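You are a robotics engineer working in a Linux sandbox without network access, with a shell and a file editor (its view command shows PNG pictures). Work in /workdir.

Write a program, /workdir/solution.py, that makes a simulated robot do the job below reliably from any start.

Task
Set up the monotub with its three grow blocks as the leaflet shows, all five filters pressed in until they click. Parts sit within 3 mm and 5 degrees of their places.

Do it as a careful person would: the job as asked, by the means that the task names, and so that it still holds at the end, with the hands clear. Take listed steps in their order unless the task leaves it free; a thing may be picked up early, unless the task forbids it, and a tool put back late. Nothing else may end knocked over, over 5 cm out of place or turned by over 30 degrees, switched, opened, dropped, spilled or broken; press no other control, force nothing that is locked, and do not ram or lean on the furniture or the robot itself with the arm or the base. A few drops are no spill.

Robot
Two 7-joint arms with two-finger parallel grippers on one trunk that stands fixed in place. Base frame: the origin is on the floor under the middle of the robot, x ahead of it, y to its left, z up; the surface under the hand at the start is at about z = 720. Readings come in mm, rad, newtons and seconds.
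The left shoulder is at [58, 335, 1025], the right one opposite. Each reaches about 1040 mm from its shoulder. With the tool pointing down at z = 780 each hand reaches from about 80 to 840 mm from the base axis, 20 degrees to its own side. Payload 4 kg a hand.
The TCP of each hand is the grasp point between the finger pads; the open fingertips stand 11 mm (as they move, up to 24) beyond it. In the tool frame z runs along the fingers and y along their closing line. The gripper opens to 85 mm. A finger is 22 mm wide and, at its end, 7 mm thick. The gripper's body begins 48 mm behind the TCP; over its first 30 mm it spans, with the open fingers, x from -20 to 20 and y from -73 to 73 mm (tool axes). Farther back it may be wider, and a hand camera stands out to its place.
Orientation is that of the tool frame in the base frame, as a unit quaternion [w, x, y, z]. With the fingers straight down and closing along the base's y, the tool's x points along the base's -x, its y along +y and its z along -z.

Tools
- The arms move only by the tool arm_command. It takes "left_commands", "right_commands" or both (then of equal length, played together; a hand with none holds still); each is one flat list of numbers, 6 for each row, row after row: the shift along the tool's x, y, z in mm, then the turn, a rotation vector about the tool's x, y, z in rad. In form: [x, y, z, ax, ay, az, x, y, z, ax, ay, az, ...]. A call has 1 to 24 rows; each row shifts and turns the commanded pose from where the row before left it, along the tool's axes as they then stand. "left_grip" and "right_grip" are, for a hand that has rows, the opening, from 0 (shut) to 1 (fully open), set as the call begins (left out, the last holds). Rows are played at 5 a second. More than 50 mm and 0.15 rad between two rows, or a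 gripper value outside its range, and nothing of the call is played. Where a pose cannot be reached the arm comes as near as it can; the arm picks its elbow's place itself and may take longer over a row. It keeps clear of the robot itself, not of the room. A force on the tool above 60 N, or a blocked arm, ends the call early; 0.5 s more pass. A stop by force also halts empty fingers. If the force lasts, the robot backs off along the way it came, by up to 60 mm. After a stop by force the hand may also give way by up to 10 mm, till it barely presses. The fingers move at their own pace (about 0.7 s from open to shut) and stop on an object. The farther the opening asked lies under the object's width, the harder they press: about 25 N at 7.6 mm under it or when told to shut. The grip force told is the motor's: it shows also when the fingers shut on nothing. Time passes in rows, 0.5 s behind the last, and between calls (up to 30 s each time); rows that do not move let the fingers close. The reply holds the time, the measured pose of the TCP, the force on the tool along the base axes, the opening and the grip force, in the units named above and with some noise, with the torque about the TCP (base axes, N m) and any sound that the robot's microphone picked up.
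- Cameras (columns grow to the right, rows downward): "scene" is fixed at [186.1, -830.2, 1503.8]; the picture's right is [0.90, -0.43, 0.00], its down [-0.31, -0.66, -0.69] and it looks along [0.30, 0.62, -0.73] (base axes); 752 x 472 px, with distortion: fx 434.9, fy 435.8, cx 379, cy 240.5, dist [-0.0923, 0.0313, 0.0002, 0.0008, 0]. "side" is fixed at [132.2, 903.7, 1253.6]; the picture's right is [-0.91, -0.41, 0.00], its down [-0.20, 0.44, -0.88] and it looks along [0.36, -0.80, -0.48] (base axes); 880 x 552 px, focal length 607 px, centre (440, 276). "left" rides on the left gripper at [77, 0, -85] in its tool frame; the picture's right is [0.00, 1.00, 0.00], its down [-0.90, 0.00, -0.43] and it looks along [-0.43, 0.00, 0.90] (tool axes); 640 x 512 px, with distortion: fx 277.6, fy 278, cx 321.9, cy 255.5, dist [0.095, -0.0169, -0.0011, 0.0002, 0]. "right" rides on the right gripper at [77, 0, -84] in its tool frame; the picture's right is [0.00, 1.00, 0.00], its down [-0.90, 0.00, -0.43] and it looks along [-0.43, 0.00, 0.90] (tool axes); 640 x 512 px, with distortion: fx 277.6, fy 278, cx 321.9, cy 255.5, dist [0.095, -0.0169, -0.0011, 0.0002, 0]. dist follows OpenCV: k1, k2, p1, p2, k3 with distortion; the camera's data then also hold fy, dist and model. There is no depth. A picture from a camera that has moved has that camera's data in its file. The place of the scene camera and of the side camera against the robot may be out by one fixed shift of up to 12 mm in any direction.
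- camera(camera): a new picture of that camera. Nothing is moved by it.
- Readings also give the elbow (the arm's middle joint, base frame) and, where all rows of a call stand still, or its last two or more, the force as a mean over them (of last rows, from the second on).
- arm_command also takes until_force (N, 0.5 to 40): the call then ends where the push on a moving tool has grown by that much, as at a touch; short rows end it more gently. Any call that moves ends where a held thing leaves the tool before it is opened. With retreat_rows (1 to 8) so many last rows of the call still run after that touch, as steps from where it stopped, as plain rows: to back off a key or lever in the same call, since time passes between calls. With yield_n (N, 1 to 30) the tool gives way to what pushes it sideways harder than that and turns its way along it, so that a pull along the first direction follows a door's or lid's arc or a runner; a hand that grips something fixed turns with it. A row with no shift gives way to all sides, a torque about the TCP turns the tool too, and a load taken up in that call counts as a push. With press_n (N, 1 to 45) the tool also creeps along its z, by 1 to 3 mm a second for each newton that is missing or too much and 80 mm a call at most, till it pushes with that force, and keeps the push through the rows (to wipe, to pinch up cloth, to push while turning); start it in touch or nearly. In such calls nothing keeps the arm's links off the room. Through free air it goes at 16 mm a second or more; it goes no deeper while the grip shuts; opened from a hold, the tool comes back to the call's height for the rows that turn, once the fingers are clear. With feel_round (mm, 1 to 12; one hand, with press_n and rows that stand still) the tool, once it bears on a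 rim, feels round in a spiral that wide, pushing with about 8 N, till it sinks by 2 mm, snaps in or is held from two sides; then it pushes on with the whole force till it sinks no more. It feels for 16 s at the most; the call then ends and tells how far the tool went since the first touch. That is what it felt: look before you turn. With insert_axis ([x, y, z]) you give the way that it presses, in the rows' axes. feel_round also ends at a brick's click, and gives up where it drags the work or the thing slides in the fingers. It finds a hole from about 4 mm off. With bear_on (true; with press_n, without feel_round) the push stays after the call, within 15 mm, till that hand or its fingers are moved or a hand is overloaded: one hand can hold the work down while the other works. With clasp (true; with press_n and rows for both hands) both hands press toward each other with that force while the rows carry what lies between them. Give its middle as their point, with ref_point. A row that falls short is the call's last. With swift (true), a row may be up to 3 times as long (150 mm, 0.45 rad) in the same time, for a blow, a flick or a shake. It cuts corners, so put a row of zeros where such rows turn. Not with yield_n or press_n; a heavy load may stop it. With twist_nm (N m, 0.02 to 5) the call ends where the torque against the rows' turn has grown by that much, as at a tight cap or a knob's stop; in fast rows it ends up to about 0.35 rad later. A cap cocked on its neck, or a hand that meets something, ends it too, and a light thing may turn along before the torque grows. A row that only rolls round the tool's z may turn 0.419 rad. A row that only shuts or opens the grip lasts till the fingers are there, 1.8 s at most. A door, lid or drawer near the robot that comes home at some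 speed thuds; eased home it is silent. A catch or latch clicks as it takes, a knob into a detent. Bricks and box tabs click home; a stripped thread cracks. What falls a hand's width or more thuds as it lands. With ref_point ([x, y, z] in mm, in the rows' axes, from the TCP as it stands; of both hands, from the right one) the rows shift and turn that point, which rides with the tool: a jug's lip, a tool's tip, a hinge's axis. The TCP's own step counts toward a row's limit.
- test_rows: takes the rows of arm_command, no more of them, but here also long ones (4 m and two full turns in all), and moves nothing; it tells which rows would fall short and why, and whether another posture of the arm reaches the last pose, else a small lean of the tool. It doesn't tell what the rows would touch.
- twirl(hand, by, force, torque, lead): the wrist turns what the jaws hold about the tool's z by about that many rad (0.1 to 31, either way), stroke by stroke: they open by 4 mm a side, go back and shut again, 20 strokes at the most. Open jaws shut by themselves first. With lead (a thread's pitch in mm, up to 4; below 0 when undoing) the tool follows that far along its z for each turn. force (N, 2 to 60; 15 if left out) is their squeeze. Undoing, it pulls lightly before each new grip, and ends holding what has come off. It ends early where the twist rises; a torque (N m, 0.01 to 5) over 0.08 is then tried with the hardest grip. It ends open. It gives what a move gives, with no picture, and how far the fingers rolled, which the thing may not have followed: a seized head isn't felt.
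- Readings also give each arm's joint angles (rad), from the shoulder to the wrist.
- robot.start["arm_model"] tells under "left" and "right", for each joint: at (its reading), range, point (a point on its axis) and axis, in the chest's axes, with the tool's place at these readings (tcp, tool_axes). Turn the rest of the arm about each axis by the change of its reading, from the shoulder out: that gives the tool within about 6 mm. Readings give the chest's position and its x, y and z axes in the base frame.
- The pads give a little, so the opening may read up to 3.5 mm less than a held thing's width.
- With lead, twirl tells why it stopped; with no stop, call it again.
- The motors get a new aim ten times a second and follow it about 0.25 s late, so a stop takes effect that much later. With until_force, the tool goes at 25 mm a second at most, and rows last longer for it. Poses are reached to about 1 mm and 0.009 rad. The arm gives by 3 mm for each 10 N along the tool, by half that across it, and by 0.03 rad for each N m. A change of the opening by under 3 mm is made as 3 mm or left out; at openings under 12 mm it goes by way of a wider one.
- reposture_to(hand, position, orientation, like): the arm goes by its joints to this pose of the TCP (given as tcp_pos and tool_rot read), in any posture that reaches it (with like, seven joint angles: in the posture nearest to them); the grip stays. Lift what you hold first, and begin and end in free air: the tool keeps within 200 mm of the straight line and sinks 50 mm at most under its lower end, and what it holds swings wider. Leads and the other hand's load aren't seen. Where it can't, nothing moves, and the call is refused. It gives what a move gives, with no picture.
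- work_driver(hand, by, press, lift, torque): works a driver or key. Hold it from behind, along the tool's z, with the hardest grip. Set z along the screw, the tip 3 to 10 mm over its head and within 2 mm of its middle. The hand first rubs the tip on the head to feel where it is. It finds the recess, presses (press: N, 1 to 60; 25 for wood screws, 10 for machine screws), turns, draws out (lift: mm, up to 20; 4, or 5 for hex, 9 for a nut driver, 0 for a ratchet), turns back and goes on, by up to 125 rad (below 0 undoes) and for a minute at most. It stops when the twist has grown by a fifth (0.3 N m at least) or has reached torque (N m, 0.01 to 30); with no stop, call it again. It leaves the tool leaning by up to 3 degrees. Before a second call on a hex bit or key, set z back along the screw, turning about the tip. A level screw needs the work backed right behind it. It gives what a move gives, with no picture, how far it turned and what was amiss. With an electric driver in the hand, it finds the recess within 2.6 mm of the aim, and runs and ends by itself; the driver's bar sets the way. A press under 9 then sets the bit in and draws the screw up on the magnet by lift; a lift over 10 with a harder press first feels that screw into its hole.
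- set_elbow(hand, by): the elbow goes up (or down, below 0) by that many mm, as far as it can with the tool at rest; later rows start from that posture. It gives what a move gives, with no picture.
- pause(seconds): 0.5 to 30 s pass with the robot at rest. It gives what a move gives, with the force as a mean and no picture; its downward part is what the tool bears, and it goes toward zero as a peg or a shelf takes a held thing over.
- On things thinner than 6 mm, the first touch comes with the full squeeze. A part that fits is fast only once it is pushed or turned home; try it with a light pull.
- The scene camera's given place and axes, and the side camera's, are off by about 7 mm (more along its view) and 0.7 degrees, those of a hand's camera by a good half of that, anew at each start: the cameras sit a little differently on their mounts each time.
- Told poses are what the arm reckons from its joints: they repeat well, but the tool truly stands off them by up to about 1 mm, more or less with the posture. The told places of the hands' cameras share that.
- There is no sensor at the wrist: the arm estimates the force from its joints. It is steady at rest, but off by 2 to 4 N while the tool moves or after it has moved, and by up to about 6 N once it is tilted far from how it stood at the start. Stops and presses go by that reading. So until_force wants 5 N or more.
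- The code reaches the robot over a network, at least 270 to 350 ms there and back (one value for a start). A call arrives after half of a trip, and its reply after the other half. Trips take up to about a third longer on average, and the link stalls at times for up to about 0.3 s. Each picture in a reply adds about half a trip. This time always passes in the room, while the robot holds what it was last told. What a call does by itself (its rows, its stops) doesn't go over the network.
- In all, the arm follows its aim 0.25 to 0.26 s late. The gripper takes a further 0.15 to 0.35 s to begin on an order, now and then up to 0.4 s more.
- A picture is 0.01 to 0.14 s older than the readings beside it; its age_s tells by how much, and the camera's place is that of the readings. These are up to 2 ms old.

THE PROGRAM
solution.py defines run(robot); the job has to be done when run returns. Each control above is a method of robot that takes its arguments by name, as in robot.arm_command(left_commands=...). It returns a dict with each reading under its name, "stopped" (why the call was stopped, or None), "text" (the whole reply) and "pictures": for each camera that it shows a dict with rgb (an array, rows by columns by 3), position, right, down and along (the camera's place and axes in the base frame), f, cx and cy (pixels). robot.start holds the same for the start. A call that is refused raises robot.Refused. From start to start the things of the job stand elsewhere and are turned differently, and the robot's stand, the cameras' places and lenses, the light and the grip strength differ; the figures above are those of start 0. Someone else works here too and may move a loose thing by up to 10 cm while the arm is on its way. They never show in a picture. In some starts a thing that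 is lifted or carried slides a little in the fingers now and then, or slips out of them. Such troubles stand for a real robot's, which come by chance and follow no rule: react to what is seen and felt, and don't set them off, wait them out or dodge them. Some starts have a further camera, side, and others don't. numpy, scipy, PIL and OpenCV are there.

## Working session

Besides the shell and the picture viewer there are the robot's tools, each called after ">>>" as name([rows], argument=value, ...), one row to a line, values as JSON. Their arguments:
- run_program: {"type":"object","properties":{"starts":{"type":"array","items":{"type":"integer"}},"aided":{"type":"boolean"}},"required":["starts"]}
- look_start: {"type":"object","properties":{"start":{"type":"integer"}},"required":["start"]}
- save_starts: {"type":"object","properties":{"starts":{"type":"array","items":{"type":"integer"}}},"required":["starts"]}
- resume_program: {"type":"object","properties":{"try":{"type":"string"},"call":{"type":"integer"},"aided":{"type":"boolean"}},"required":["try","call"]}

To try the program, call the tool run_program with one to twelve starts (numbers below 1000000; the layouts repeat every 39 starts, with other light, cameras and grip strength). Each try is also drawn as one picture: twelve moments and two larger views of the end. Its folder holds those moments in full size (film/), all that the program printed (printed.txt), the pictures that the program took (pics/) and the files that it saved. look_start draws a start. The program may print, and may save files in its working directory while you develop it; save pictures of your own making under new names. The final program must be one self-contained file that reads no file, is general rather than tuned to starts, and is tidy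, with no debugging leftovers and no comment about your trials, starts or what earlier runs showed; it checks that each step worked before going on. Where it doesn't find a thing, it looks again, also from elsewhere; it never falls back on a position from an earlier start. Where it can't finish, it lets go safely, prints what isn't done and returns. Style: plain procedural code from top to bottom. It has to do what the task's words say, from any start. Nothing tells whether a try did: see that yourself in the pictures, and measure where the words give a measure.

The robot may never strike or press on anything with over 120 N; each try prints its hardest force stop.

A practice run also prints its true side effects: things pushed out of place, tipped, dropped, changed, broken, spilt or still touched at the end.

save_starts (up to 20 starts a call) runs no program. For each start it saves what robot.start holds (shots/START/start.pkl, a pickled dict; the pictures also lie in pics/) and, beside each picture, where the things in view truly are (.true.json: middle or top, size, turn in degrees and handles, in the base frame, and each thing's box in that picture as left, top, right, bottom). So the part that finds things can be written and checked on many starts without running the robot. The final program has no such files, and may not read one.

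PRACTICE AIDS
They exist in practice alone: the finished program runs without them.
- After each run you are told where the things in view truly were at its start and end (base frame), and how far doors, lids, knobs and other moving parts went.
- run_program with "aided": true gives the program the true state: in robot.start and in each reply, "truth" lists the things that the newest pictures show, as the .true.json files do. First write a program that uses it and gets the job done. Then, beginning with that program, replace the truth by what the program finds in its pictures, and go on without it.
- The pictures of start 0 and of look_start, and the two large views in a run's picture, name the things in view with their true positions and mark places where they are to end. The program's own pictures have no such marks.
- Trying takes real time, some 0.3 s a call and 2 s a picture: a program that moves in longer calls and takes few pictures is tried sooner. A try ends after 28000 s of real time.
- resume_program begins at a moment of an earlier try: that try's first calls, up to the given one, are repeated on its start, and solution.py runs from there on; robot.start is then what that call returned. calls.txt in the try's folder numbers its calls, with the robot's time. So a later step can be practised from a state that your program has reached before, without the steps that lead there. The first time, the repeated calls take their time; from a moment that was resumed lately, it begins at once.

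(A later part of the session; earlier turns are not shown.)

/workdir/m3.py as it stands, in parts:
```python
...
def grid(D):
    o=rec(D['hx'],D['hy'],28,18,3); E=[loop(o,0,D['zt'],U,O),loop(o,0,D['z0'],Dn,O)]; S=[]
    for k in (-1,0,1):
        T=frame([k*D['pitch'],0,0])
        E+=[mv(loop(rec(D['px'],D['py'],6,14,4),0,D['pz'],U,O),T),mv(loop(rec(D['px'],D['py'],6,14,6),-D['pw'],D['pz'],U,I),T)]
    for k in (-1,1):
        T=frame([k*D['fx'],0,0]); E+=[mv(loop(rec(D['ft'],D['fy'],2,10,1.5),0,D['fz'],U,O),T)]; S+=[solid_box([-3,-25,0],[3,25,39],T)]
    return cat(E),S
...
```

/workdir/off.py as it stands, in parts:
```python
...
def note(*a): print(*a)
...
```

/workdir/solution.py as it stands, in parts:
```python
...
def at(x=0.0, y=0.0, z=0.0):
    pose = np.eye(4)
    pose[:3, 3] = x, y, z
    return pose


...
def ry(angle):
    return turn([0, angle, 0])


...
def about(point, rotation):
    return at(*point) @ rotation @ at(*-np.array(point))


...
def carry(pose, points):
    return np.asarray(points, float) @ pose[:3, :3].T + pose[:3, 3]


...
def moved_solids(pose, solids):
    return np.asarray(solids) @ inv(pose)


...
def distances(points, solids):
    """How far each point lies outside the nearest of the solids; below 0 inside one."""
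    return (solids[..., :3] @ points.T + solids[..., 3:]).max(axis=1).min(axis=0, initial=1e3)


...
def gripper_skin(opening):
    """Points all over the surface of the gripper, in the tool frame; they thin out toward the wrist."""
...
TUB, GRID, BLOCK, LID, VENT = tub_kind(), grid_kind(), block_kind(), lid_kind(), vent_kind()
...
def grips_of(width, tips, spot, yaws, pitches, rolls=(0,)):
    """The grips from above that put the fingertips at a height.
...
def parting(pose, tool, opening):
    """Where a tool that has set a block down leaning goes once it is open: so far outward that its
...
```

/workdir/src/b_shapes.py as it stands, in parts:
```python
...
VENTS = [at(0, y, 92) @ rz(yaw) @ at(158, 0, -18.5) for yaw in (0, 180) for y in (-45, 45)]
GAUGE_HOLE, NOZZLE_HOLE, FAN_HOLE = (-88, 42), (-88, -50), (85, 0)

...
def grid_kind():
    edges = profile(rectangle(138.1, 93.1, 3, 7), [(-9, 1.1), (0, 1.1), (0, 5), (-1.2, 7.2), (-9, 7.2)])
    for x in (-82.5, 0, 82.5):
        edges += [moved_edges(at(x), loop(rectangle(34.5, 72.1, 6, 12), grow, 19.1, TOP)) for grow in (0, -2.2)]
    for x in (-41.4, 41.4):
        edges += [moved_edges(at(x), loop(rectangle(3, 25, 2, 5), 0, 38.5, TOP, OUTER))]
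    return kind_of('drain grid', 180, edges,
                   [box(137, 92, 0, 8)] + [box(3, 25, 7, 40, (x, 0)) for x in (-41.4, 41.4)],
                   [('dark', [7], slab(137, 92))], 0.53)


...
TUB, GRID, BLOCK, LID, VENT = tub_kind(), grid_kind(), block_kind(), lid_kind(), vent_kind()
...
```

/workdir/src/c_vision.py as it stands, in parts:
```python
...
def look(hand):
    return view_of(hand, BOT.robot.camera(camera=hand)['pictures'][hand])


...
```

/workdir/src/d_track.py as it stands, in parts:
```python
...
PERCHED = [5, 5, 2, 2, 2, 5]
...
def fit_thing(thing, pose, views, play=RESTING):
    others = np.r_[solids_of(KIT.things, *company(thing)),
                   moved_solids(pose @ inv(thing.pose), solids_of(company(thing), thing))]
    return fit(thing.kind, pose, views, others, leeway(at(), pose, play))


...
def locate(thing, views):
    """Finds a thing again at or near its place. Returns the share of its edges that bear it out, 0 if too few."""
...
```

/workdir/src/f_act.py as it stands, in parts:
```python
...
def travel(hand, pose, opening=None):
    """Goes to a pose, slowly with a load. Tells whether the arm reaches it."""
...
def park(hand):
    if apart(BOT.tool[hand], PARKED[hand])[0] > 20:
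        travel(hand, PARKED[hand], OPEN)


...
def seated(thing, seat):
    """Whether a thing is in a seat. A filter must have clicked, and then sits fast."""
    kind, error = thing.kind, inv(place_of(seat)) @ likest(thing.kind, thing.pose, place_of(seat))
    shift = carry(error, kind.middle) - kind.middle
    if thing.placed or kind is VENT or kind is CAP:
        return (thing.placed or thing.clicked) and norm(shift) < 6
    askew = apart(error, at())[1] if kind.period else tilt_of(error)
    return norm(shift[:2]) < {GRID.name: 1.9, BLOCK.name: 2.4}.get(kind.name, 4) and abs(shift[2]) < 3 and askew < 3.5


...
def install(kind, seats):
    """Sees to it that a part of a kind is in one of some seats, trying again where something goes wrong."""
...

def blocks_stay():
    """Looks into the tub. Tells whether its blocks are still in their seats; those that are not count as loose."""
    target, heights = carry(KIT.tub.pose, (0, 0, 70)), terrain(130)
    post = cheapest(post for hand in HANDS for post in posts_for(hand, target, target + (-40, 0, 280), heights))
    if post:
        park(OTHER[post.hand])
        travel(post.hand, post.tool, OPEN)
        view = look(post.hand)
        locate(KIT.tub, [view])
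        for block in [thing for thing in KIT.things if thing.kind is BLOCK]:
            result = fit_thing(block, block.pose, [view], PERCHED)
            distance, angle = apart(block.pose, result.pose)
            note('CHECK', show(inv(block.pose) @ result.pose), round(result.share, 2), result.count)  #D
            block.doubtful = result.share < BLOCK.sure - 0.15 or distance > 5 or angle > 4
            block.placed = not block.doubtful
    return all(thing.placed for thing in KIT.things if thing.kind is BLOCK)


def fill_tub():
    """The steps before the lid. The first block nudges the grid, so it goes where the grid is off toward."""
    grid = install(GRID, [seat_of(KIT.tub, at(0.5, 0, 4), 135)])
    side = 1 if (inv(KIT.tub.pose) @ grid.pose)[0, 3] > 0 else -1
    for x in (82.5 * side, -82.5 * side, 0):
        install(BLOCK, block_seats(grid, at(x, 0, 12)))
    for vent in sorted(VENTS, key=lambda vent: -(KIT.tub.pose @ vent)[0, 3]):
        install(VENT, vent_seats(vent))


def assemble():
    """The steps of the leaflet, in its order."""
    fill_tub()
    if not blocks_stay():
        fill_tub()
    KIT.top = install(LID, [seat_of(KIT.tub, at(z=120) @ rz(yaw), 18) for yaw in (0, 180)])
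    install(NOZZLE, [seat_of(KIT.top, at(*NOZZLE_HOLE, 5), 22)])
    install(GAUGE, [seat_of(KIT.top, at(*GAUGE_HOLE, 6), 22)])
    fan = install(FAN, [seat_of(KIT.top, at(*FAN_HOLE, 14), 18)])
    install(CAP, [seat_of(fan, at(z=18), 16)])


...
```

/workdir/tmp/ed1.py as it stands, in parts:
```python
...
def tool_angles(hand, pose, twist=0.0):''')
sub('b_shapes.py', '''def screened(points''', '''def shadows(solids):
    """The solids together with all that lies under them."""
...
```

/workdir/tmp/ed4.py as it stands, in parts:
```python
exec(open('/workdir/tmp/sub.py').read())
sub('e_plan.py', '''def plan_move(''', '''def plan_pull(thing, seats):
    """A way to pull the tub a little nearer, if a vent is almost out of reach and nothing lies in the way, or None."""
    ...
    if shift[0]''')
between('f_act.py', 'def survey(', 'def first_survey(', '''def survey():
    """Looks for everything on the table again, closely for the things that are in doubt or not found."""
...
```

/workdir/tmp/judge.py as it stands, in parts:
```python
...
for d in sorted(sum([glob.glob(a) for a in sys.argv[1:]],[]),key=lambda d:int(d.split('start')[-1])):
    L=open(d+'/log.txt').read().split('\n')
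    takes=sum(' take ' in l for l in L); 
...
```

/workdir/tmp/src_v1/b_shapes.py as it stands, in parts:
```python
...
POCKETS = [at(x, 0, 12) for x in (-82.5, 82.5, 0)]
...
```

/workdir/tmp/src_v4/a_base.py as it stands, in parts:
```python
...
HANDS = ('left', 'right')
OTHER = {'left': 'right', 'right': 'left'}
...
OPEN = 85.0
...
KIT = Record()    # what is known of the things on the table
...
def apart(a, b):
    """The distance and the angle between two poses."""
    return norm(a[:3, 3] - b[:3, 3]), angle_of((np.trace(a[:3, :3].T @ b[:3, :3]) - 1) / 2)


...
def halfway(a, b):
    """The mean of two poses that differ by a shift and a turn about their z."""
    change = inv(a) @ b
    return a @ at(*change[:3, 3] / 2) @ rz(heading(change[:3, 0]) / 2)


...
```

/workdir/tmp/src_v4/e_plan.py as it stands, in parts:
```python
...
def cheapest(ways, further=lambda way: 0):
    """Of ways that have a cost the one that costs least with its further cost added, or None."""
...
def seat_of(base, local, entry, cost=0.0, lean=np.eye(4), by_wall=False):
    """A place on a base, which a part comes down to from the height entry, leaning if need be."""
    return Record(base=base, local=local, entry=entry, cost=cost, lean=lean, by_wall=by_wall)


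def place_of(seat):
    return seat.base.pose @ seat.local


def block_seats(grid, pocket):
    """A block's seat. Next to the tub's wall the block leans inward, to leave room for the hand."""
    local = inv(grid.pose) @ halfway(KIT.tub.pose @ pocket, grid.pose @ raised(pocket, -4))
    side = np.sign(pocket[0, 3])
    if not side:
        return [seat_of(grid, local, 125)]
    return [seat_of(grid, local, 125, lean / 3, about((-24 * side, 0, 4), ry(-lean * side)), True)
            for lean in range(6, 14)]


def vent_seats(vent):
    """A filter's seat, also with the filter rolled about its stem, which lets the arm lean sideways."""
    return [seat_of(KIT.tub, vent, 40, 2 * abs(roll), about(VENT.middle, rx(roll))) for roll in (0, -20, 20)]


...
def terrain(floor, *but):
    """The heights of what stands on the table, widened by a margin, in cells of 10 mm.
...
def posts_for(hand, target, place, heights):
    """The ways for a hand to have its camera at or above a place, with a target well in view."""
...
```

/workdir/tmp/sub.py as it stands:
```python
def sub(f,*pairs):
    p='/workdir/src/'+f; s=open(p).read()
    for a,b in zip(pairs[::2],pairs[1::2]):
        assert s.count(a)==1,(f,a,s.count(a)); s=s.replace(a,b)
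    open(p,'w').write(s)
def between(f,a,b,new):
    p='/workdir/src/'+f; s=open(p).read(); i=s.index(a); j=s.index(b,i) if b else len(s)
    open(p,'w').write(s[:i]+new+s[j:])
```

```bash
cd /workdir; export OPENBLAS_NUM_THREADS=1; cat tmp/judge.py; python3 tmp/judge.py 'runs/024*'; grep -H -E "again|felt|SETBACK|HEARD|SHORT|UNFLIP|PULL|aside" runs/024_start*/log.txt | cut -c1-200 | sed 's/runs\/024_//; s/\/log.txt//'
```

```text
"""final errors from the last truth of each part in an aided run, and a digest of the log"""
import sys,re,glob,pickle,numpy as np
def rot(a): a=np.radians(a); return np.array([[np.cos(a),np.sin(a)],[-np.sin(a),np.cos(a)]])
def errors(T):
    def one(n): return [t for t in T if t['name']==n]
    if not one('monotub'): return 'no tub'
    tub=one('monotub')[0]; out=[]
    def loc(t,b): return rot(b['yaw'])@(np.array(t['centre'][:2])-b['centre'][:2])
    def rep(tag,t,b,spots,z,per=180):
        p=loc(t,b); e=min(np.linalg.norm(p-s) for s in np.array(spots,float)); a=abs((t['yaw']-b['yaw']+per/2)%per-per/2) if per else 0
        dz=t['centre'][2]-z
        out.append('%s%.1f'%(tag,e)+('/a%.0f'%a if a>2 else '')+('/z%+.0f'%dz if abs(dz)>1 else '')+('!!' if e>3 or a>5 or abs(dz)>2 else ''))
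    for t in one('drain grid'): rep('G',t,tub,[(0,0)],744)
    for t in one('grow block'): rep('B',t,tub,[(0,0),(82.5,0),(-82.5,0)],762)
    for t in one('vent filter'): rep('V',t,tub,[(x,y) for x in(-158,158) for y in(-45,45)],812,0)
    for lid in one('monotub lid'):
        rep('L',lid,tub,[(0,0)],860)
        for t in one('mist nozzle'): rep('N',t,lid,[(-88,-50),(88,50)],867,0)
        for t in one('humidity gauge'): rep('H',t,lid,[(-88,42),(88,-42)],859,0)
        for t in one('air fan'): rep('F',t,lid,[(85,0),(-85,0)],866,90)
        for t in one('fan filter'): rep('C',t,lid,[(85,0),(-85,0)],881,0)
    return ' '.join(out)+('' if len(out)==13 else ' (%d)'%len(out))
for d in sorted(sum([glob.glob(a) for a in sys.argv[1:]],[]),key=lambda d:int(d.split('start')[-1])):
    L=open(d+'/log.txt').read().split('\n')
    takes=sum(' take ' in l for l in L); 
    ev=[l.split()[0]+':'+' '.join(l.split()[2:])[:50] for l in L if re.search('SETBACK|felt|Traceback|Error|UNFLIP|SHORT|PULL|REFUSED',l)]
    st=[l for l in L if ' stopped ' in l and 'left the tool' not in l]
    log=pickle.load(open(d+'/log.pkl','rb')); T={}
    for nm,kw,r in log[-2:]:
        if kw.get('camera') in('scene','side'):
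            for t in r.get('truth') or []: T[(t['name'],tuple(t['centre']))]=t
    print(d[5:],'takes',takes,'rises',sum(' search ' in l and int(l.split()[0])>14 for l in L),'stops',len(st),'|',errors(list(T.values())) if T else '')
    if ev: print('     ',ev[:14])
024_start0 takes 16 rises 5 stops 2 | G2.0 B1.0 B0.5 B0.5 V0.0 V0.0 V0.0 V0.0 L1.0 N1.0 H1.4 F0.0 C0.0
      ['117:SETBACK the grow block slipped out of the fingers', '149:SETBACK the grow block slipped out of the fingers']
024_start4 takes 15 rises 3 stops 0 | G1.4 B2.4 B1.4 B0.6 V0.5 V0.5 V0.6 V1.5 L2.8 N0.3 H1.3 F1.2 C1.2
024_start7 takes 13 rises 4 stops 0 | G1.4 B0.0 B0.2 B1.4 V1.0 V0.9 V0.9 V1.0 L1.0 N1.9 H1.0 F0.5 C0.5
024_start11 takes 14 rises 5 stops 2 | G3.0!! B2.0 B2.0 B1.0 V1.0 V1.6 V1.8 V1.1 L1.0 N0.7 H1.4 F0.9 C0.9
      ['97:SETBACK the grow block cannot be put in its place ']
024_start14 takes 13 rises 7 stops 0 | G0.0 B1.4 B0.5 B0.5 V0.6 V0.3 V0.8 V0.6 L1.0 N0.7 H0.8 F0.7 C0.7
024_start16 takes 13 rises 1 stops 0 | G1.4 B1.0 B1.1 B0.5 V1.4 V1.0 V1.0 V1.0 L2.2 N1.0 H1.0 F1.0 C1.0
024_start17 takes 13 rises 5 stops 0 | G3.2!! B3.2!! B2.3 B2.8 V1.1 V1.5 V0.6 V1.3 L1.0 N0.5 H2.2 F0.5 C0.5
024_start19 takes 14 rises 1 stops 3 | G2.2 B0.0 B0.7 B3.3!! V1.6 V1.1 V1.1 V1.5 L1.0 N0.5 H1.4 F0.1 C0.1
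024_start22 takes 14 rises 3 stops 0 | G1.0 B2.2 B1.6 B0.8 V0.3 V1.3 V1.3 V1.3 L0.0 N0.5 H0.6 F0.5 C0.5
024_start35 takes 14 rises 4 stops 0 | G2.0 B1.0 B1.3 B0.7 V0.5 V0.3 V1.1 V0.8 L0.0 N0.4 H0.1 F1.1 C1.1
start0:117 t257 SETBACK the grow block slipped out of the fingers
start0:149 t340 SETBACK the grow block slipped out of the fingers
start0:262 t599 again (7.9 -0.9 1.3 | -0.1 -0.3 -0.3) [-2.5  1.9  0.6]
start11:97 t233 SETBACK the grow block cannot be put in its place as it is held
start11:97 t233 aside (340.0 0.0 720.0 | 0.0 0.0 0.0) [90.  1. -0.] 8.8
start19:295 t607 again (6.4 -0.4 -0.8 | 0.2 -0.4 -0.0) [-1.2 -1.6 -0.5]
start35:304 t657 again (6.4 1.2 -0.1 | 0.3 -0.3 0.1) [-8.  -1.  -1.1]
```

```bash
cd /workdir; export OPENBLAS_NUM_THREADS=1; for s in 11 17 19; do echo == $s; grep -E "take (drain|grow)|put (drain|grow)|LEVEL (drain|grow)|GRID|CHECK" runs/024_start$s/log.txt | cut -c1-130; done; cat tmp/gridcam.py; python3 tmp/gridcam.py 'runs/024*'
```

```text
== 11
11 t20 take drain grid left [210.   9.   0.] 17.2 30
26 t85 put drain grid [193.   9.   0.] 0.7
36 t105 LEVEL drain grid (-0.6 -0.5 -0.0 | 0.0 0.0 0.0) 0.89 331
36 t105 take grow block left [178.   5.   0.] 15.7 70
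53 t145 put grow block [192.   5. -11.] 5.3
73 t177 GRID (2.8 -0.8 4.0 | 0.0 -0.0 -0.1)
73 t177 LEVEL grow block (0.5 0.8 0.0 | 0.0 0.0 -0.1) 0.94 66
73 t177 take grow block left [180.   0.  -0.] 20.7 70
89 t213 put grow block [193.   1.  -7.] 8.3
94 t224 put grow block [193.   1.  -7.] 8.5
123 t305 take grow block right [-90.  -0.   0.] 17.7 70
135 t338 put grow block [-167.   -0.   11.] 5.8
151 t366 GRID (2.2 -1.0 4.0 | -0.0 -0.0 -0.1)
151 t366 LEVEL grow block (-0.3 0.3 0.0 | 0.0 -0.0 -0.1) 0.94 66
151 t366 take grow block left [292.   5.   0.] 23.0 70
169 t407 put grow block [193.   5.  -0.] 1.4
179 t427 GRID (2.4 -0.8 4.0 | 0.0 -0.0 -0.1)
179 t427 LEVEL grow block (0.3 0.0 0.0 | 0.0 -0.0 0.3) 0.93 66
369 t806 CHECK (0.8 0.1 -0.2 | 0.2 -0.7 0.2) 0.94 66
369 t806 CHECK (-0.3 0.1 -0.3 | 0.1 -0.4 -0.1) 0.94 66
369 t806 CHECK (0.3 -0.3 0.7 | -0.3 -0.2 -0.1) 0.93 54
== 17
11 t20 take drain grid left [217.  12.  -0.] 16.9 30
26 t89 put drain grid [175.  12.   0.] 0.7
36 t109 LEVEL drain grid (0.2 -0.9 -0.0 | -0.0 -0.0 -0.0) 0.88 326
36 t109 take grow block left [212.  -0.   0.] 16.7 70
48 t138 put grow block [175.   0. -11.] 5.7
67 t169 GRID (-3.0 -1.2 4.0 | -0.0 -0.0 0.2)
67 t169 LEVEL grow block (-1.8 -0.1 0.0 | -0.0 -0.0 0.2) 0.94 66
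67 t169 take grow block right [-119.   15.    4.] 19.0 70
84 t210 put grow block [-182.   15.   13.] 5.9
104 t244 GRID (-3.1 -1.4 4.0 | -0.0 -0.0 0.0)
104 t244 LEVEL grow block (-1.2 -0.2 0.0 | 0.0 -0.0 0.8) 0.94 66
104 t244 take grow block left [184.  -0.   0.] 19.1 70
122 t283 put grow block [175.   1.   0.] 1.2
138 t311 GRID (-3.0 -1.0 4.0 | 0.0 -0.0 0.1)
138 t311 LEVEL grow block (-1.1 -0.5 0.0 | -0.0 0.0 -0.5) 0.93 66
326 t679 CHECK (-0.1 0.0 -0.2 | -0.0 -0.0 -0.0) 0.93 66
326 t679 CHECK (0.1 0.1 1.3 | 0.2 -0.1 0.0) 0.93 54
326 t679 CHECK (-0.5 0.1 0.3 | -0.4 0.6 0.2) 0.93 66
== 19
11 t20 take drain grid left [116.  24.  -8.] 22.3 30
26 t85 put drain grid [208.  24.  -1.] 3.3
38 t106 LEVEL drain grid (0.9 0.7 -0.0 | 0.0 -0.0 0.0) 0.93 301
38 t106 take grow block left [91. 15.  0.] 24.6 70
56 t146 put grow block [212.  15.  14.] 8.5
72 t175 GRID (-2.0 0.5 4.0 | 0.0 -0.0 -0.0)
72 t175 LEVEL grow block (-0.8 0.1 0.0 | 0.0 -0.0 -0.0) 0.93 54
72 t175 take grow block right [-151.   10.   12.] 26.1 61
84 t203 put grow block [-151.   10.   10.] 3.2
93 t221 put grow block [-150.   11.   11.] 3.0
101 t237 put grow block [-150.    9.   11.] 2.7
120 t268 GRID (-2.1 0.2 4.0 | 0.0 -0.0 -0.1)
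120 t268 LEVEL grow block (-0.6 0.7 0.0 | -0.0 0.0 0.3) 0.94 66
120 t268 take grow block left [272.  10.   0.] 18.2 70
132 t296 put grow block [207.  10. -11.] 6.1
149 t324 GRID (-1.9 0.2 4.0 | 0.0 -0.0 -0.1)
149 t324 LEVEL grow block (0.7 0.3 -0.0 | -0.0 -0.0 -0.2) 0.94 66
149 t324 take grow block left [178.  15.  -0.] 21.7 70
161 t350 put grow block [208.  15.  -0.] 0.5
173 t372 GRID (-2.2 0.0 4.0 | 0.0 -0.0 -0.0)
173 t372 LEVEL grow block (0.6 0.4 0.0 | -0.0 -0.0 -0.1) 0.93 54
368 t736 CHECK (-0.2 -0.0 -0.1 | 0.3 -0.2 -0.2) 0.94 66
368 t736 CHECK (-0.0 -0.4 1.1 | -0.4 -0.4 -0.1) 0.93 54
368 t736 CHECK (-0.5 -0.5 0.4 | 0.1 0.4 -0.0) 0.85 66
import sys; sys.path.insert(0,'/workdir')
from off import *
import off
off.note=lambda *a:None
for d in sorted(sum([glob.glob(a) for a in sys.argv[1:]],[]),key=lambda d:int(d.split('start')[-1])):
    L=open(d+'/log.txt').read().split('\n')
    marks={int(l.split()[0]):l.split()[3][0] for l in L if re_ok(l)} if 0 else {int(l.split()[0]):('c' if ' CHECK ' in l else l.split()[3][0]) for l in L if (' SITS drain' in l or ' SITS grow' in l or ' CHECK ' in l)}
    views,log=load(d,set(marks)); out=[]
    for v in views:
        th=state(log,min(v.call+1,len(log)-1)); tub=th[0]; grid=th[2]
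        r=fit_thing(tub,tub.pose,[v]); T=r.pose
        g=fit_thing(grid,grid.pose,[v]); e=(inv(T)@g.pose)[:2,3]
        s='%s[%.1f %.1f'%(marks[v.call],*e)
        if marks[v.call]!='d':
            bl=[]
            for b in th[3:6]:
                if b.placed:
                    p=(inv(T)@fit_thing(b,b.pose,[v]).pose)[:2,3]; k=round(p[0]/82.5)
                    bl.append((k,'%+d:%.1f,%.1f'%(k,p[0]-82.5*k,p[1])))
            s+=' '+' '.join(x for _,x in sorted(bl))
        out.append(s+']')
    print(d[9:],' '.join(out))
start0 d[-0.1 -0.2] g[2.1 -0.2 -1:1.0,0.7] g[1.9 -0.1 -1:0.6,0.6 +1:0.3,-0.0] g[2.0 -0.1 -1:1.0,0.7 +0:0.6,-0.1 +1:0.6,0.0] c[1.8 0.5 -1:0.8,0.2 +0:0.5,-0.3 +1:0.6,-0.4]
start4 d[-0.6 -1.3] g[2.4 -1.0 -1:0.5,-1.1] g[1.6 -1.6 -1:-0.5,-1.7 +1:2.0,-1.2] g[1.7 -1.6 -1:-0.3,-1.8 +1:2.2,-1.5] g[0.5 -1.1 -1:-0.4,-1.3 +0:0.9,-0.9 +1:2.2,-0.8] c[1.8 -1.4 -1:-0.2,-1.3 +0:1.0,-1.1 +1:2.3,-0.8]
start7 d[2.1 0.0] g[1.2 -0.2 +1:0.3,-1.1] g[0.6 -0.0 -1:0.2,-0.4 +1:-0.0,-0.8] g[0.6 -0.2 -1:0.3,-0.4 +0:0.1,-0.1 +1:0.1,-0.9] c[0.7 0.6 -1:0.3,-0.2 +0:-0.0,0.2 +1:0.2,-0.8]
start11 d[-0.1 -0.5] g[2.8 -0.8 ] g[2.2 -1.0 -1:0.3,0.6 +1:1.1,-0.2] g[2.4 -0.8 -1:0.4,0.9 +0:1.4,-0.5 +1:1.5,-0.0] c[2.4 -0.6 -1:0.3,0.5 +0:1.6,-0.5 +1:1.4,-0.3]
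start14 d[1.4 -0.1] g[0.0 -0.2 +1:-0.6,-0.8] g[-0.2 -0.2 -1:-0.4,-0.2 +1:-0.9,-0.8] g[0.1 -0.0 -1:-0.2,-0.2 +0:0.4,-1.5 +1:-0.4,-0.8] c[0.5 -0.3 -1:-0.0,0.1 +0:0.5,-1.5 +1:-0.2,-0.5]
start16 d[0.3 -1.1] g[-1.2 -1.2 +1:0.3,-0.9] g[-1.0 -1.0 -1:-0.5,-0.7 +1:0.5,-0.8] g[-1.1 -0.8 -1:-0.7,-0.5 +0:0.1,-0.8 +1:0.4,-0.8] c[-0.6 -1.6 -1:-0.4,-0.3 +0:0.2,-0.8 +1:0.6,-0.7]
start17 d[0.7 -0.9] g[-3.1 -1.2 +1:-1.4,-0.6] g[-3.1 -1.4 -1:-2.7,-0.9 +1:-1.8,-1.0] g[-2.9 -1.0 -1:-2.8,-0.7 +0:-2.7,-1.2 +1:-1.3,-0.5] c[-3.0 -1.6 -1:-3.0,-0.7 +0:-2.6,-1.3 +1:-1.6,-0.5]
start19 d[1.4 0.7] g[-2.0 0.5 ] g[-2.1 0.2 +1:-3.3,0.8] g[-1.9 0.2 -1:-0.3,0.5 +1:-2.7,0.7] g[-2.2 0.0 -1:-0.5,0.4 +0:-0.4,0.5 +1:-3.2,0.5] c[-2.1 0.3 -1:-0.7,0.3 +0:-0.7,0.4 +1:-3.4,0.3]
start22 d[-0.7 0.2] g[-1.1 0.2 -1:-0.6,-0.3] g[-1.2 0.4 -1:-1.1,-0.1 +1:-1.4,-0.6] g[-0.9 0.4 -1:-0.8,-0.2 +0:-0.7,-1.6 +1:-1.3,-0.6] c[-0.5 0.7 -1:-0.6,0.3 +0:-0.8,-1.1 +1:-1.2,-0.1]
start35 d[2.0 2.0] d[1.4 -0.3] g[1.4 -0.2 +1:0.6,-0.5] g[1.5 -0.2 -1:0.9,-0.5 +1:0.6,-0.5] g[1.6 -0.1 -1:1.0,-0.5 +0:0.7,-0.4 +1:0.9,-0.4] c[1.9 -0.3 -1:1.2,-0.2 +0:0.7,-0.3 +1:1.0,-0.2]
```

```bash
cd /workdir; export OPENBLAS_NUM_THREADS=1; cat > tmp/clr.py <<'EOF'
import sys; sys.path.insert(0,'/workdir')
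from solution import *
tub=TUB.solids; grid=moved_solids(at(z=4),GRID.solids); mid=moved_solids(at(z=12),BLOCK.solids)
for tips in (36,39,42):
  for pitch in (0,15,30):
    g=grips_of(55,tips,(0,0),(90,),[pitch])[0]
    out=[]
    for lean in (6,7,8,9,10,11,12,13):
        P=at(82.5,0,12); tool=P@about((-24,0,4),ry(-lean))@g.tool
        part=parting(P,tool,61)
        d=lambda T,o,s: distances(carry(T,gripper_skin(o)),s).min()
        out.append('%d: w%.1f m%.1f/%.1f t%.1f'%(lean,d(part,61,tub),d(tool,55,mid),d(tool,61,mid),d(tool,61,grid)))
    print(tips,pitch,' | '.join(out))
EOF
python3 tmp/clr.py; cat tmp/t5.py | head -60
```

```text
36 0 6: w-1.4 m8.1/5.1 t3.9 | 7: w-1.1 m7.1/4.1 t3.6 | 8: w0.3 m6.1/3.1 t3.3 | 9: w1.8 m5.0/2.5 t3.0 | 10: w3.2 m4.0/1.9 t2.6 | 11: w4.6 m3.0/1.0 t2.3 | 12: w5.8 m2.0/0.1 t2.0 | 13: w5.3 m1.0/-0.8 t1.6
36 15 6: w-1.5 m7.9/5.0 t3.9 | 7: w-1.5 m6.8/4.1 t3.6 | 8: w-0.1 m5.7/3.1 t3.3 | 9: w1.3 m4.9/2.2 t2.9 | 10: w2.7 m3.8/1.2 t2.6 | 11: w4.1 m3.0/0.3 t2.3 | 12: w5.3 m2.0/-0.4 t1.9 | 13: w6.4 m1.1/-1.3 t1.5
36 30 6: w-1.5 m5.5/5.1 t3.7 | 7: w-1.5 m5.0/4.1 t3.4 | 8: w-1.5 m4.5/3.1 t3.1 | 9: w-1.3 m4.0/2.3 t2.8 | 10: w-1.3 m3.5/1.4 t2.4 | 11: w-1.3 m2.9/0.4 t2.1 | 12: w-1.3 m2.0/-0.6 t1.8 | 13: w-1.3 m1.0/-1.5 t1.4
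39 0 6: w-1.4 m7.8/5.4 t6.9 | 7: w-0.8 m6.8/4.4 t6.6 | 8: w0.6 m6.3/3.4 t6.3 | 9: w1.9 m5.3/2.4 t5.9 | 10: w3.3 m4.4/1.4 t5.6 | 11: w4.6 m3.4/0.4 t5.3 | 12: w5.8 m2.4/-0.5 t4.9 | 13: w7.0 m1.5/-1.5 t4.5
39 15 6: w-1.5 m7.8/5.1 t6.9 | 7: w-1.5 m6.7/4.1 t6.5 | 8: w-0.1 m5.8/3.2 t6.2 | 9: w1.3 m4.8/2.2 t5.9 | 10: w2.7 m3.9/1.2 t5.6 | 11: w4.1 m2.9/0.4 t5.2 | 12: w5.3 m2.0/-0.5 t4.8 | 13: w6.4 m1.2/-1.5 t4.5
39 30 6: w-1.5 m7.8/5.1 t6.7 | 7: w-1.5 m6.8/4.1 t6.4 | 8: w-1.5 m5.9/3.2 t6.1 | 9: w-1.3 m4.8/2.2 t5.7 | 10: w-1.3 m3.8/1.2 t5.4 | 11: w-1.3 m2.9/0.3 t5.1 | 12: w-1.3 m2.0/-0.4 t4.7 | 13: w-1.3 m1.2/-1.2 t4.3
42 0 6: w-1.4 m8.0/5.0 t9.9 | 7: w-0.7 m7.0/4.4 t9.6 | 8: w0.6 m5.9/3.6 t9.2 | 9: w1.9 m4.9/2.7 t8.9 | 10: w3.3 m3.8/1.8 t8.6 | 11: w4.6 m3.0/0.8 t8.2 | 12: w5.8 m2.5/-0.1 t7.8 | 13: w7.0 m1.9/-1.0 t7.4
42 15 6: w-1.5 m7.8/5.0 t9.8 | 7: w-1.1 m6.8/4.1 t9.5 | 8: w0.1 m5.8/3.1 t9.2 | 9: w1.5 m4.9/2.3 t8.9 | 10: w2.8 m3.8/1.3 t8.5 | 11: w4.1 m2.9/0.3 t8.1 | 12: w5.3 m2.0/-0.4 t7.8 | 13: w6.4 m1.0/-1.3 t7.4
42 30 6: w-1.5 m7.8/5.1 t9.7 | 7: w-1.5 m6.8/4.1 t9.4 | 8: w-1.3 m5.7/3.1 t9.0 | 9: w-1.3 m4.8/2.2 t8.7 | 10: w-1.3 m4.0/1.2 t8.4 | 11: w-1.3 m3.0/0.4 t8.0 | 12: w-1.3 m2.0/-0.5 t7.6 | 13: w-1.3 m1.0/-1.5 t7.2
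import sys; sys.path.insert(0,'/workdir')
from off import *
def things_of(s):
    T=layout(s); th=[Record(kind=NAMES[t['name']],pose=truth_pose(t),placed=t['name']=='monotub',failed=[]) for t in T]
    tub=[t for t in th if t.kind is TUB][0]
    for t in th:
        if t.kind is VENT:
            t.pose=t.pose@rz(-62)
            if t.pose[:2,0]@(t.pose[:2,3]-tub.pose[:2,3])<0: t.pose=t.pose@rz(180)
    KIT.things,KIT.tub=th,tub; KIT.top=tub; KIT.table=Record(pose=at(z=TABLE))
    feet = np.concatenate([carry(thing.pose, thing.kind.edges[:, 0])[:, :2] for thing in th])
    KIT.area = np.insert(ConvexHull(feet).equations, 2, 0, axis=1)[None]
def desc(p):
    if not p: return 'NONE'
    a=tool_angles(p.hand,p.thing.pose@p.take.tool)
    return f'{p.hand[0]}{p.take.cost:.0f}+{p.put.cost:.0f}'+('N' if p.take.opening-p.grip.width<7 else '')+('X' if p.take.exit.outward[2]<0.99 else '')+('(relay)' if p.put.seat.base is KIT.table else '')
if __name__=='__main__':
  for s in map(int,sys.argv[1:]):
    things_of(s); out=[]; t0=time.time()
    def install(kind,seats):
        ts=[t for t in KIT.things if t.kind is kind and not t.placed]
        for _ in range(3):
            p=plan_step(ts,seats); out.append(kind.name[:2]+' '+desc(p))
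            t=p.thing if p else ts[0]; seat=p.put.seat if p else seats[0]
            t.pose=place_of(seat)
            if seat.base is not KIT.table: break
        if kind.radius>100 and p:
            h=OTHER[p.hand]; tool=raised(seat.base.pose@p.put.local,seat.entry+20)@p.grip.tool; keep_=t.pose; t.pose=tool@inv(p.grip.tool)
            posts, heights, target = [], terrain(130), carry(KIT.tub.pose, (0, 0, 60))
            for side in spokes(24):
                for post in posts_for(h, target, carry(KIT.tub.pose, (*300 * side, 290)), heights):
                    post.cost += 12 * (side[0] ** 2 - side[1] ** 2) ** 2; post.side=side
                    posts.append(post)
            post = cheapest(posts, lambda post: crowding(h, post.tool, tool)); t.pose=keep_
            out.append('W%.0f/%.0f/z%.0f'%(post.cost,heading(post.side),post.tool[2,3]) if post else 'WNONE')
        t.placed=True
        return t
    import off; off.install=install; off.blocks_stay=lambda:True; off.assemble()
    print(s,' '.join(out),'%.0fs'%(time.time()-t0),flush=True)
```

```bash
cd /workdir; export OPENBLAS_NUM_THREADS=1; python3 tmp/judge.py 'runs/02[0-3]*' | grep -o -E "^0[0-9]+_start[0-9]+|L[0-9.]+[^ ]*" | paste - - | tr '\n' ';' ; echo; for s in 4 16; do grep -A12 -E "take lid" runs/024_start$s/log.txt | cut -c1-150 | head -18; grep -B4 -E "LEVEL lid" runs/024_start$s/log.txt | cut -c1-150;  done; cat off.py
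```

```text
021_start1	L0.0;021_start2	L2.0;022_start3	L337.8/a68/z-120!!;022_start5	L399.7/a73/z-120!!;022_start6	L366.8/z-120!!;022_start8	L359.3/a50/z-120!!;022_start9	L393.6/z-120!!;021_start10	L0.0;021_start12	L1.0;023_start13	L0.0;021_start15	L1.0;021_start18	L0.0;023_start19	L351.0/a27/z-120!!;021_start20	L1.0;021_start21	L0.0;022_start21	L403.5/z-120!!;023_start24	L1.4;023_start26	L1.4;021_start28	L1.4;023_start29	L1.0;023_start30	L1.0;023_start32	L1.0;023_start35	L464.7/a4/z-120!!;021_start36	L1.0;023_start37	L1.0;023_start38	L0.0;
341 t679 take lid right [-178.    0.    0.] 13.6 40
343 t685 locate lid (0.5 -0.1 0.0 | -0.0 -0.0 -0.0) 0.97 352
345 t688 locate lid (-0.0 0.1 0.0 | -0.0 0.0 -0.0) 0.95 328
347 t691 locate lid (-0.0 0.1 0.0 | -0.0 -0.0 0.0) 0.9 206
348 t694 width 14.1
350 t696 in hand lid (-0.1 -0.1 -0.1 | -0.1 -0.0 0.1) 0.87 237
354 t708 locate tub (1.1 1.1 0.0 | 0.0 -0.0 -0.3) 0.83 160
354 t708 in hand lid (0.0 -0.0 -0.0 | -0.0 -0.0 -0.0) 0.88 237
354 t708 put lid [-188.    0.   -0.] 0.0
359 t716 lowered (0.0 -0.6 1.0 | -0.4 -0.1 -0.1) [ 2.4 -0.9 -0.2]
363 t722 SITS lid (0.1 -1.0 0.2 | 0.0 -0.0 0.0) 0.97 360
363 t722 LEVEL lid (0.1 -1.1 0.0 | 0.0 -0.0 0.0) 0.97 361
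363 t722 take mist nozzle right [-225.   -0.    0.] 13.5 50
354 t708 in hand lid (0.0 -0.0 -0.0 | -0.0 -0.0 -0.0) 0.88 237
354 t708 put lid [-188.    0.   -0.] 0.0
359 t716 lowered (0.0 -0.6 1.0 | -0.4 -0.1 -0.1) [ 2.4 -0.9 -0.2]
363 t722 SITS lid (0.1 -1.0 0.2 | 0.0 -0.0 0.0) 0.97 360
363 t722 LEVEL lid (0.1 -1.1 0.0 | 0.0 -0.0 0.0) 0.97 361
306 t638 take lid right [-180.    0.    0.] 15.3 40
309 t649 locate lid (-0.2 -0.2 0.0 | -0.0 0.0 0.0) 0.88 351
311 t652 locate lid (-0.1 0.1 0.0 | -0.0 0.0 0.0) 0.88 333
313 t655 locate lid (0.1 0.0 0.0 | 0.0 -0.0 0.0) 0.87 236
314 t658 width 14.0
316 t660 in hand lid (0.2 -0.1 -1.0 | -0.1 -0.0 -0.0) 0.86 263
321 t675 locate tub (-0.3 0.2 -0.0 | 0.0 -0.0 -0.1) 0.77 197
321 t675 in hand lid (0.0 -0.0 0.0 | 0.0 -0.0 -0.0) 0.88 263
321 t675 put lid [-180.    0.   -0.] 0.0
325 t682 lowered (-0.6 0.1 0.7 | 0.2 0.0 0.1) [ 3.7 -0.9  1.2]
329 t688 SITS lid (-0.3 0.1 1.3 | 0.2 -0.0 0.0) 0.95 361
329 t688 LEVEL lid (-0.7 -0.1 0.0 | -0.0 0.0 0.1) 0.83 361
329 t688 take mist nozzle right [-120.    0.    0.] 19.7 50
321 t675 in hand lid (0.0 -0.0 0.0 | 0.0 -0.0 -0.0) 0.88 263
321 t675 put lid [-180.    0.   -0.] 0.0
325 t682 lowered (-0.6 0.1 0.7 | 0.2 0.0 0.1) [ 3.7 -0.9  1.2]
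329 t688 SITS lid (-0.3 0.1 1.3 | 0.2 -0.0 0.0) 0.95 361
329 t688 LEVEL lid (-0.7 -0.1 0.0 | -0.0 0.0 0.1) 0.83 361
"""offline helpers"""
import sys, os, glob, pickle, json, time
import numpy as np, cv2
src=''.join(open(f).read() for f in sorted(glob.glob('/workdir/src/*.py')))
exec(compile(src,'src','exec'))
np.set_printoptions(precision=2,suppress=True,linewidth=220)
def note(*a): print(*a)
def reset(start):
    BOT.tool={}; BOT.heard=''; BOT.gain={h:np.ones(3) for h in HANDS}; BOT.mount={h:MOUNT.copy() for h in HANDS}; keep(start)
def load(d,only=None):
    log=pickle.load(open(d+'/log.pkl','rb')); reset(log[0][2])
    files={c:sorted(glob.glob(f'{d}/pics/*_{c}.png')) for c in HANDS}; idx={c:0 for c in HANDS}; out=[]; truth={}
    for n,(name,kw,r) in enumerate(log):
        if 'left_tcp_pos' in r: keep(r)
        for c,p in r['pictures'].items():
            if c not in HANDS or idx[c]>=len(files[c]): continue
            f=files[c][idx[c]]; idx[c]+=1
            if only is not None and n not in only: continue
            p=dict(p,rgb=cv2.imread(f)[:,:,::-1]); v=view_of(c,p); v.file=f; v.call=n; v.truth=r.get('truth'); v.reply=BOT.reply; out.append(v)
    return out,log
NAMES={'monotub':TUB,'drain grid':GRID,'grow block':BLOCK,'monotub lid':LID,'vent filter':VENT,'mist nozzle':NOZZLE,'humidity gauge':GAUGE,'air fan':FAN,'fan filter':CAP}
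def layout(s):
    T={}
    for f in glob.glob(f'/workdir/shots/{s%39}/pics/*.true.json'):
        for t in json.load(open(f))['things']:
            if t['name'] in NAMES: T[(t['name'],tuple(t['centre']))]=t
    return list(T.values())
def tile(ims,out,cols):
    H=max(i.shape[0] for i in ims);W=max(i.shape[1] for i in ims)
    ims=[cv2.copyMakeBorder(i,0,H-i.shape[0],0,W-i.shape[1],0) for i in ims]
    while len(ims)%cols: ims.append(ims[0]*0)
    cv2.imwrite(out,np.vstack([np.hstack(ims[i:i+cols]) for i in range(0,len(ims),cols)]))
def draw(v,things,z=1.,crop=None,size=None,pads=False,others=None):
    sets=[seen_edges(v,t.kind,t.pose,solids_of(others or things,t)) for t in things]+([moved_edges(v.tool,PAD_STRIPS)] if pads else [])
    E=np.concatenate(sets); im=np.clip(v.image[:,:,::-1]*1.15,0,255).astype(np.uint8); lo=np.zeros(2); hi=np.array([640,512.])
    if len(E):
        uv=project(v,E[:,0]); o,w,_=compare(v,E,1.5)
        if crop: lo=np.maximum(uv.min(0)-crop,0); hi=np.minimum(uv.max(0)+crop,hi); z=size/max(hi-lo)
    im=cv2.warpAffine(im,np.array([[z,0,-lo[0]*z],[0,z,-lo[1]*z]]),tuple(((hi-lo)*z).astype(int)),flags=cv2.INTER_CUBIC)
    if len(E):
        for q,ww in zip(uv,w): cv2.circle(im,tuple(np.round((q-lo)*z*8).astype(int)),9,(0,255,0) if ww>0.2 else (0,0,255),-1,cv2.LINE_AA,3)
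    return im
def show(T): return f'{T[:3,3].round(1)} {Rotation.from_matrix(T[:3,:3]).as_euler("ZYX",degrees=True).round(1)}'
def truth_pose(t):
    k=NAMES[t['name']]; c=t['centre']
    return at(c[0],c[1],t['foot_top_z'][0])@rz(t['yaw'])
def match(kind,pose,T):
    c=[t for t in T if NAMES[t['name']] is kind]
    t=min(c,key=lambda t:norm(np.array(t['centre'][:2])-pose[:2,3])); P=truth_pose(t)
    per=kind.period or 1e-6
    return pose[:3,3]-P[:3,3],(heading(pose[:3,0])-t['yaw']+per/2)%per-per/2
KINDS={k.name:k for k in NAMES.values()}
def state(log,n):
    while 'state' not in log[n][2]: n-=1
    th,m=log[n][2]['state']; BOT.mount=dict(m)
    KIT.things=[Record(kind=KINDS[k],pose=p.copy(),placed=pl,failed=[],examined=False,clicked=True) for k,p,pl in th]; KIT.tub=KIT.top=KIT.things[0]; KIT.grid=KIT.things[2]
    if KIT.things[1].placed: KIT.top=KIT.things[1]
    return KIT.things
def overlay(d,calls,out='tmp/a.png',cols=2,z=1.2):
    views,log=load(d,set(calls)); ims=[]
    for v in views:
        th=state(log,min(v.call+1,len(log)-1)); ims.append(draw(v,[t for t in th if t.pose[2,3]>0],z))
    tile(ims,out,cols)
def tail(d,pat='',skip='search|survey'):
    import re
    for l in open(d+'/log.txt'):
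        if re.search(pat,l) and not re.search(skip,l): print(l.rstrip()[:170])
```

```bash
cd /workdir; export OPENBLAS_NUM_THREADS=1; cat > tmp/ed.py <<'EOF'
exec(open('/workdir/tmp/sub.py').read())
between('e_plan.py', "def block_seats(", "def vent_seats(", '''def block_seats(x):
    """A block's seat in a pocket of the grid. Next to the tub's wall it leans inward, to leave room for the hand."""
    local, side = halfway(at(x, 0, 12), inv(KIT.tub.pose) @ KIT.grid.pose @ at(x, 0, 8)), np.sign(x)
    if not side:
        return [seat_of(KIT.tub, local, 125)]
    return [seat_of(KIT.tub, local, 125, lean / 3, about((-24 * side, 0, 4), ry(-lean * side)), True)
            for lean in range(6, 12)]


''')
sub('b_shapes.py', "GAUGE_HOLE, NOZZLE_HOLE, FAN_HOLE =", "POCKETS = (0, 82.5, -82.5)\nGAUGE_HOLE, NOZZLE_HOLE, FAN_HOLE =", "for x in (-82.5, 0, 82.5):", "for x in POCKETS:")
between('f_act.py', "def blocks_stay(", "def assemble(", '''def blocks_stay():
    """Looks into the tub. Tells whether its blocks are still in their seats; those that are not count as loose."""
    blocks = [thing for thing in KIT.things if thing.kind is BLOCK]
    target, heights = carry(KIT.tub.pose, (0, 0, 70)), terrain(130)
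    post = cheapest(post for hand in HANDS for post in posts_for(hand, target, target + (-40, 0, 280), heights))
    if post:
        park(OTHER[post.hand])
        travel(post.hand, post.tool, OPEN)
        view = look(post.hand)
        locate(KIT.tub, [view])
        for block in blocks:
            result = fit_thing(block, block.pose, [view], PERCHED)
            distance, angle = apart(block.pose, result.pose)
            block.doubtful = result.share < BLOCK.sure - 0.15 or distance > 5 or angle > 4
            block.pose = fit_thing(block, block.pose, [view]).pose
            error = min(apart(block.pose, place_of(block_seats(x)[0]))[0] for x in POCKETS)
            note('CHECK', round(error, 2), round(result.share, 2), result.count)  #D
            block.placed = error < 2.7 and not block.doubtful
    return all(block.placed for block in blocks)


def fill_tub():
    """The steps before the lid. The middle block goes in first, so that its weight holds the grid in place."""
    install(GRID, [seat_of(KIT.tub, at(z=4), 135)])
    for x in POCKETS:
        install(BLOCK, block_seats(x))
    for vent in sorted(VENTS, key=lambda vent: -(KIT.tub.pose @ vent)[0, 3]):
        install(VENT, vent_seats(vent))


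''')
sub('f_act.py', "{GRID.name: 1.9, BLOCK.name: 2.4}.get(kind.name, 4)", "{GRID.name: 1.9, BLOCK.name: 2.4, LID.name: 2.2}.get(kind.name, 4)")
EOF
python3 tmp/ed.py && ./build.sh && (python3 tmp/t5.py 0 3 5 6 8 9 19 > tmp/t5a.txt & python3 tmp/t5.py 17 23 25 27 31 33 34 > tmp/t5b.txt; wait; cat tmp/t5a.txt tmp/t5b.txt)
```

```text
1973 solution.pyTraceback (most recent call last):
  File "/workdir/tmp/t5.py", line 38, in <module>
    import off; off.install=install; off.blocks_stay=lambda:True; off.assemble()
                                                                  ~~~~~~~~~~~~^^
  File "src", line 1878, in assemble
  File "src", line 1871, in fill_tub
  File "src", line 1184, in block_seats
AttributeError: 'types.SimpleNamespace' object has no attribute 'grid'
Traceback (most recent call last):
  File "/workdir/tmp/t5.py", line 38, in <module>
    import off; off.install=install; off.blocks_stay=lambda:True; off.assemble()
                                                                  ~~~~~~~~~~~~^^
  File "src", line 1878, in assemble
  File "src", line 1871, in fill_tub
  File "src", line 1184, in block_seats
AttributeError: 'types.SimpleNamespace' object has no attribute 'grid'
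```

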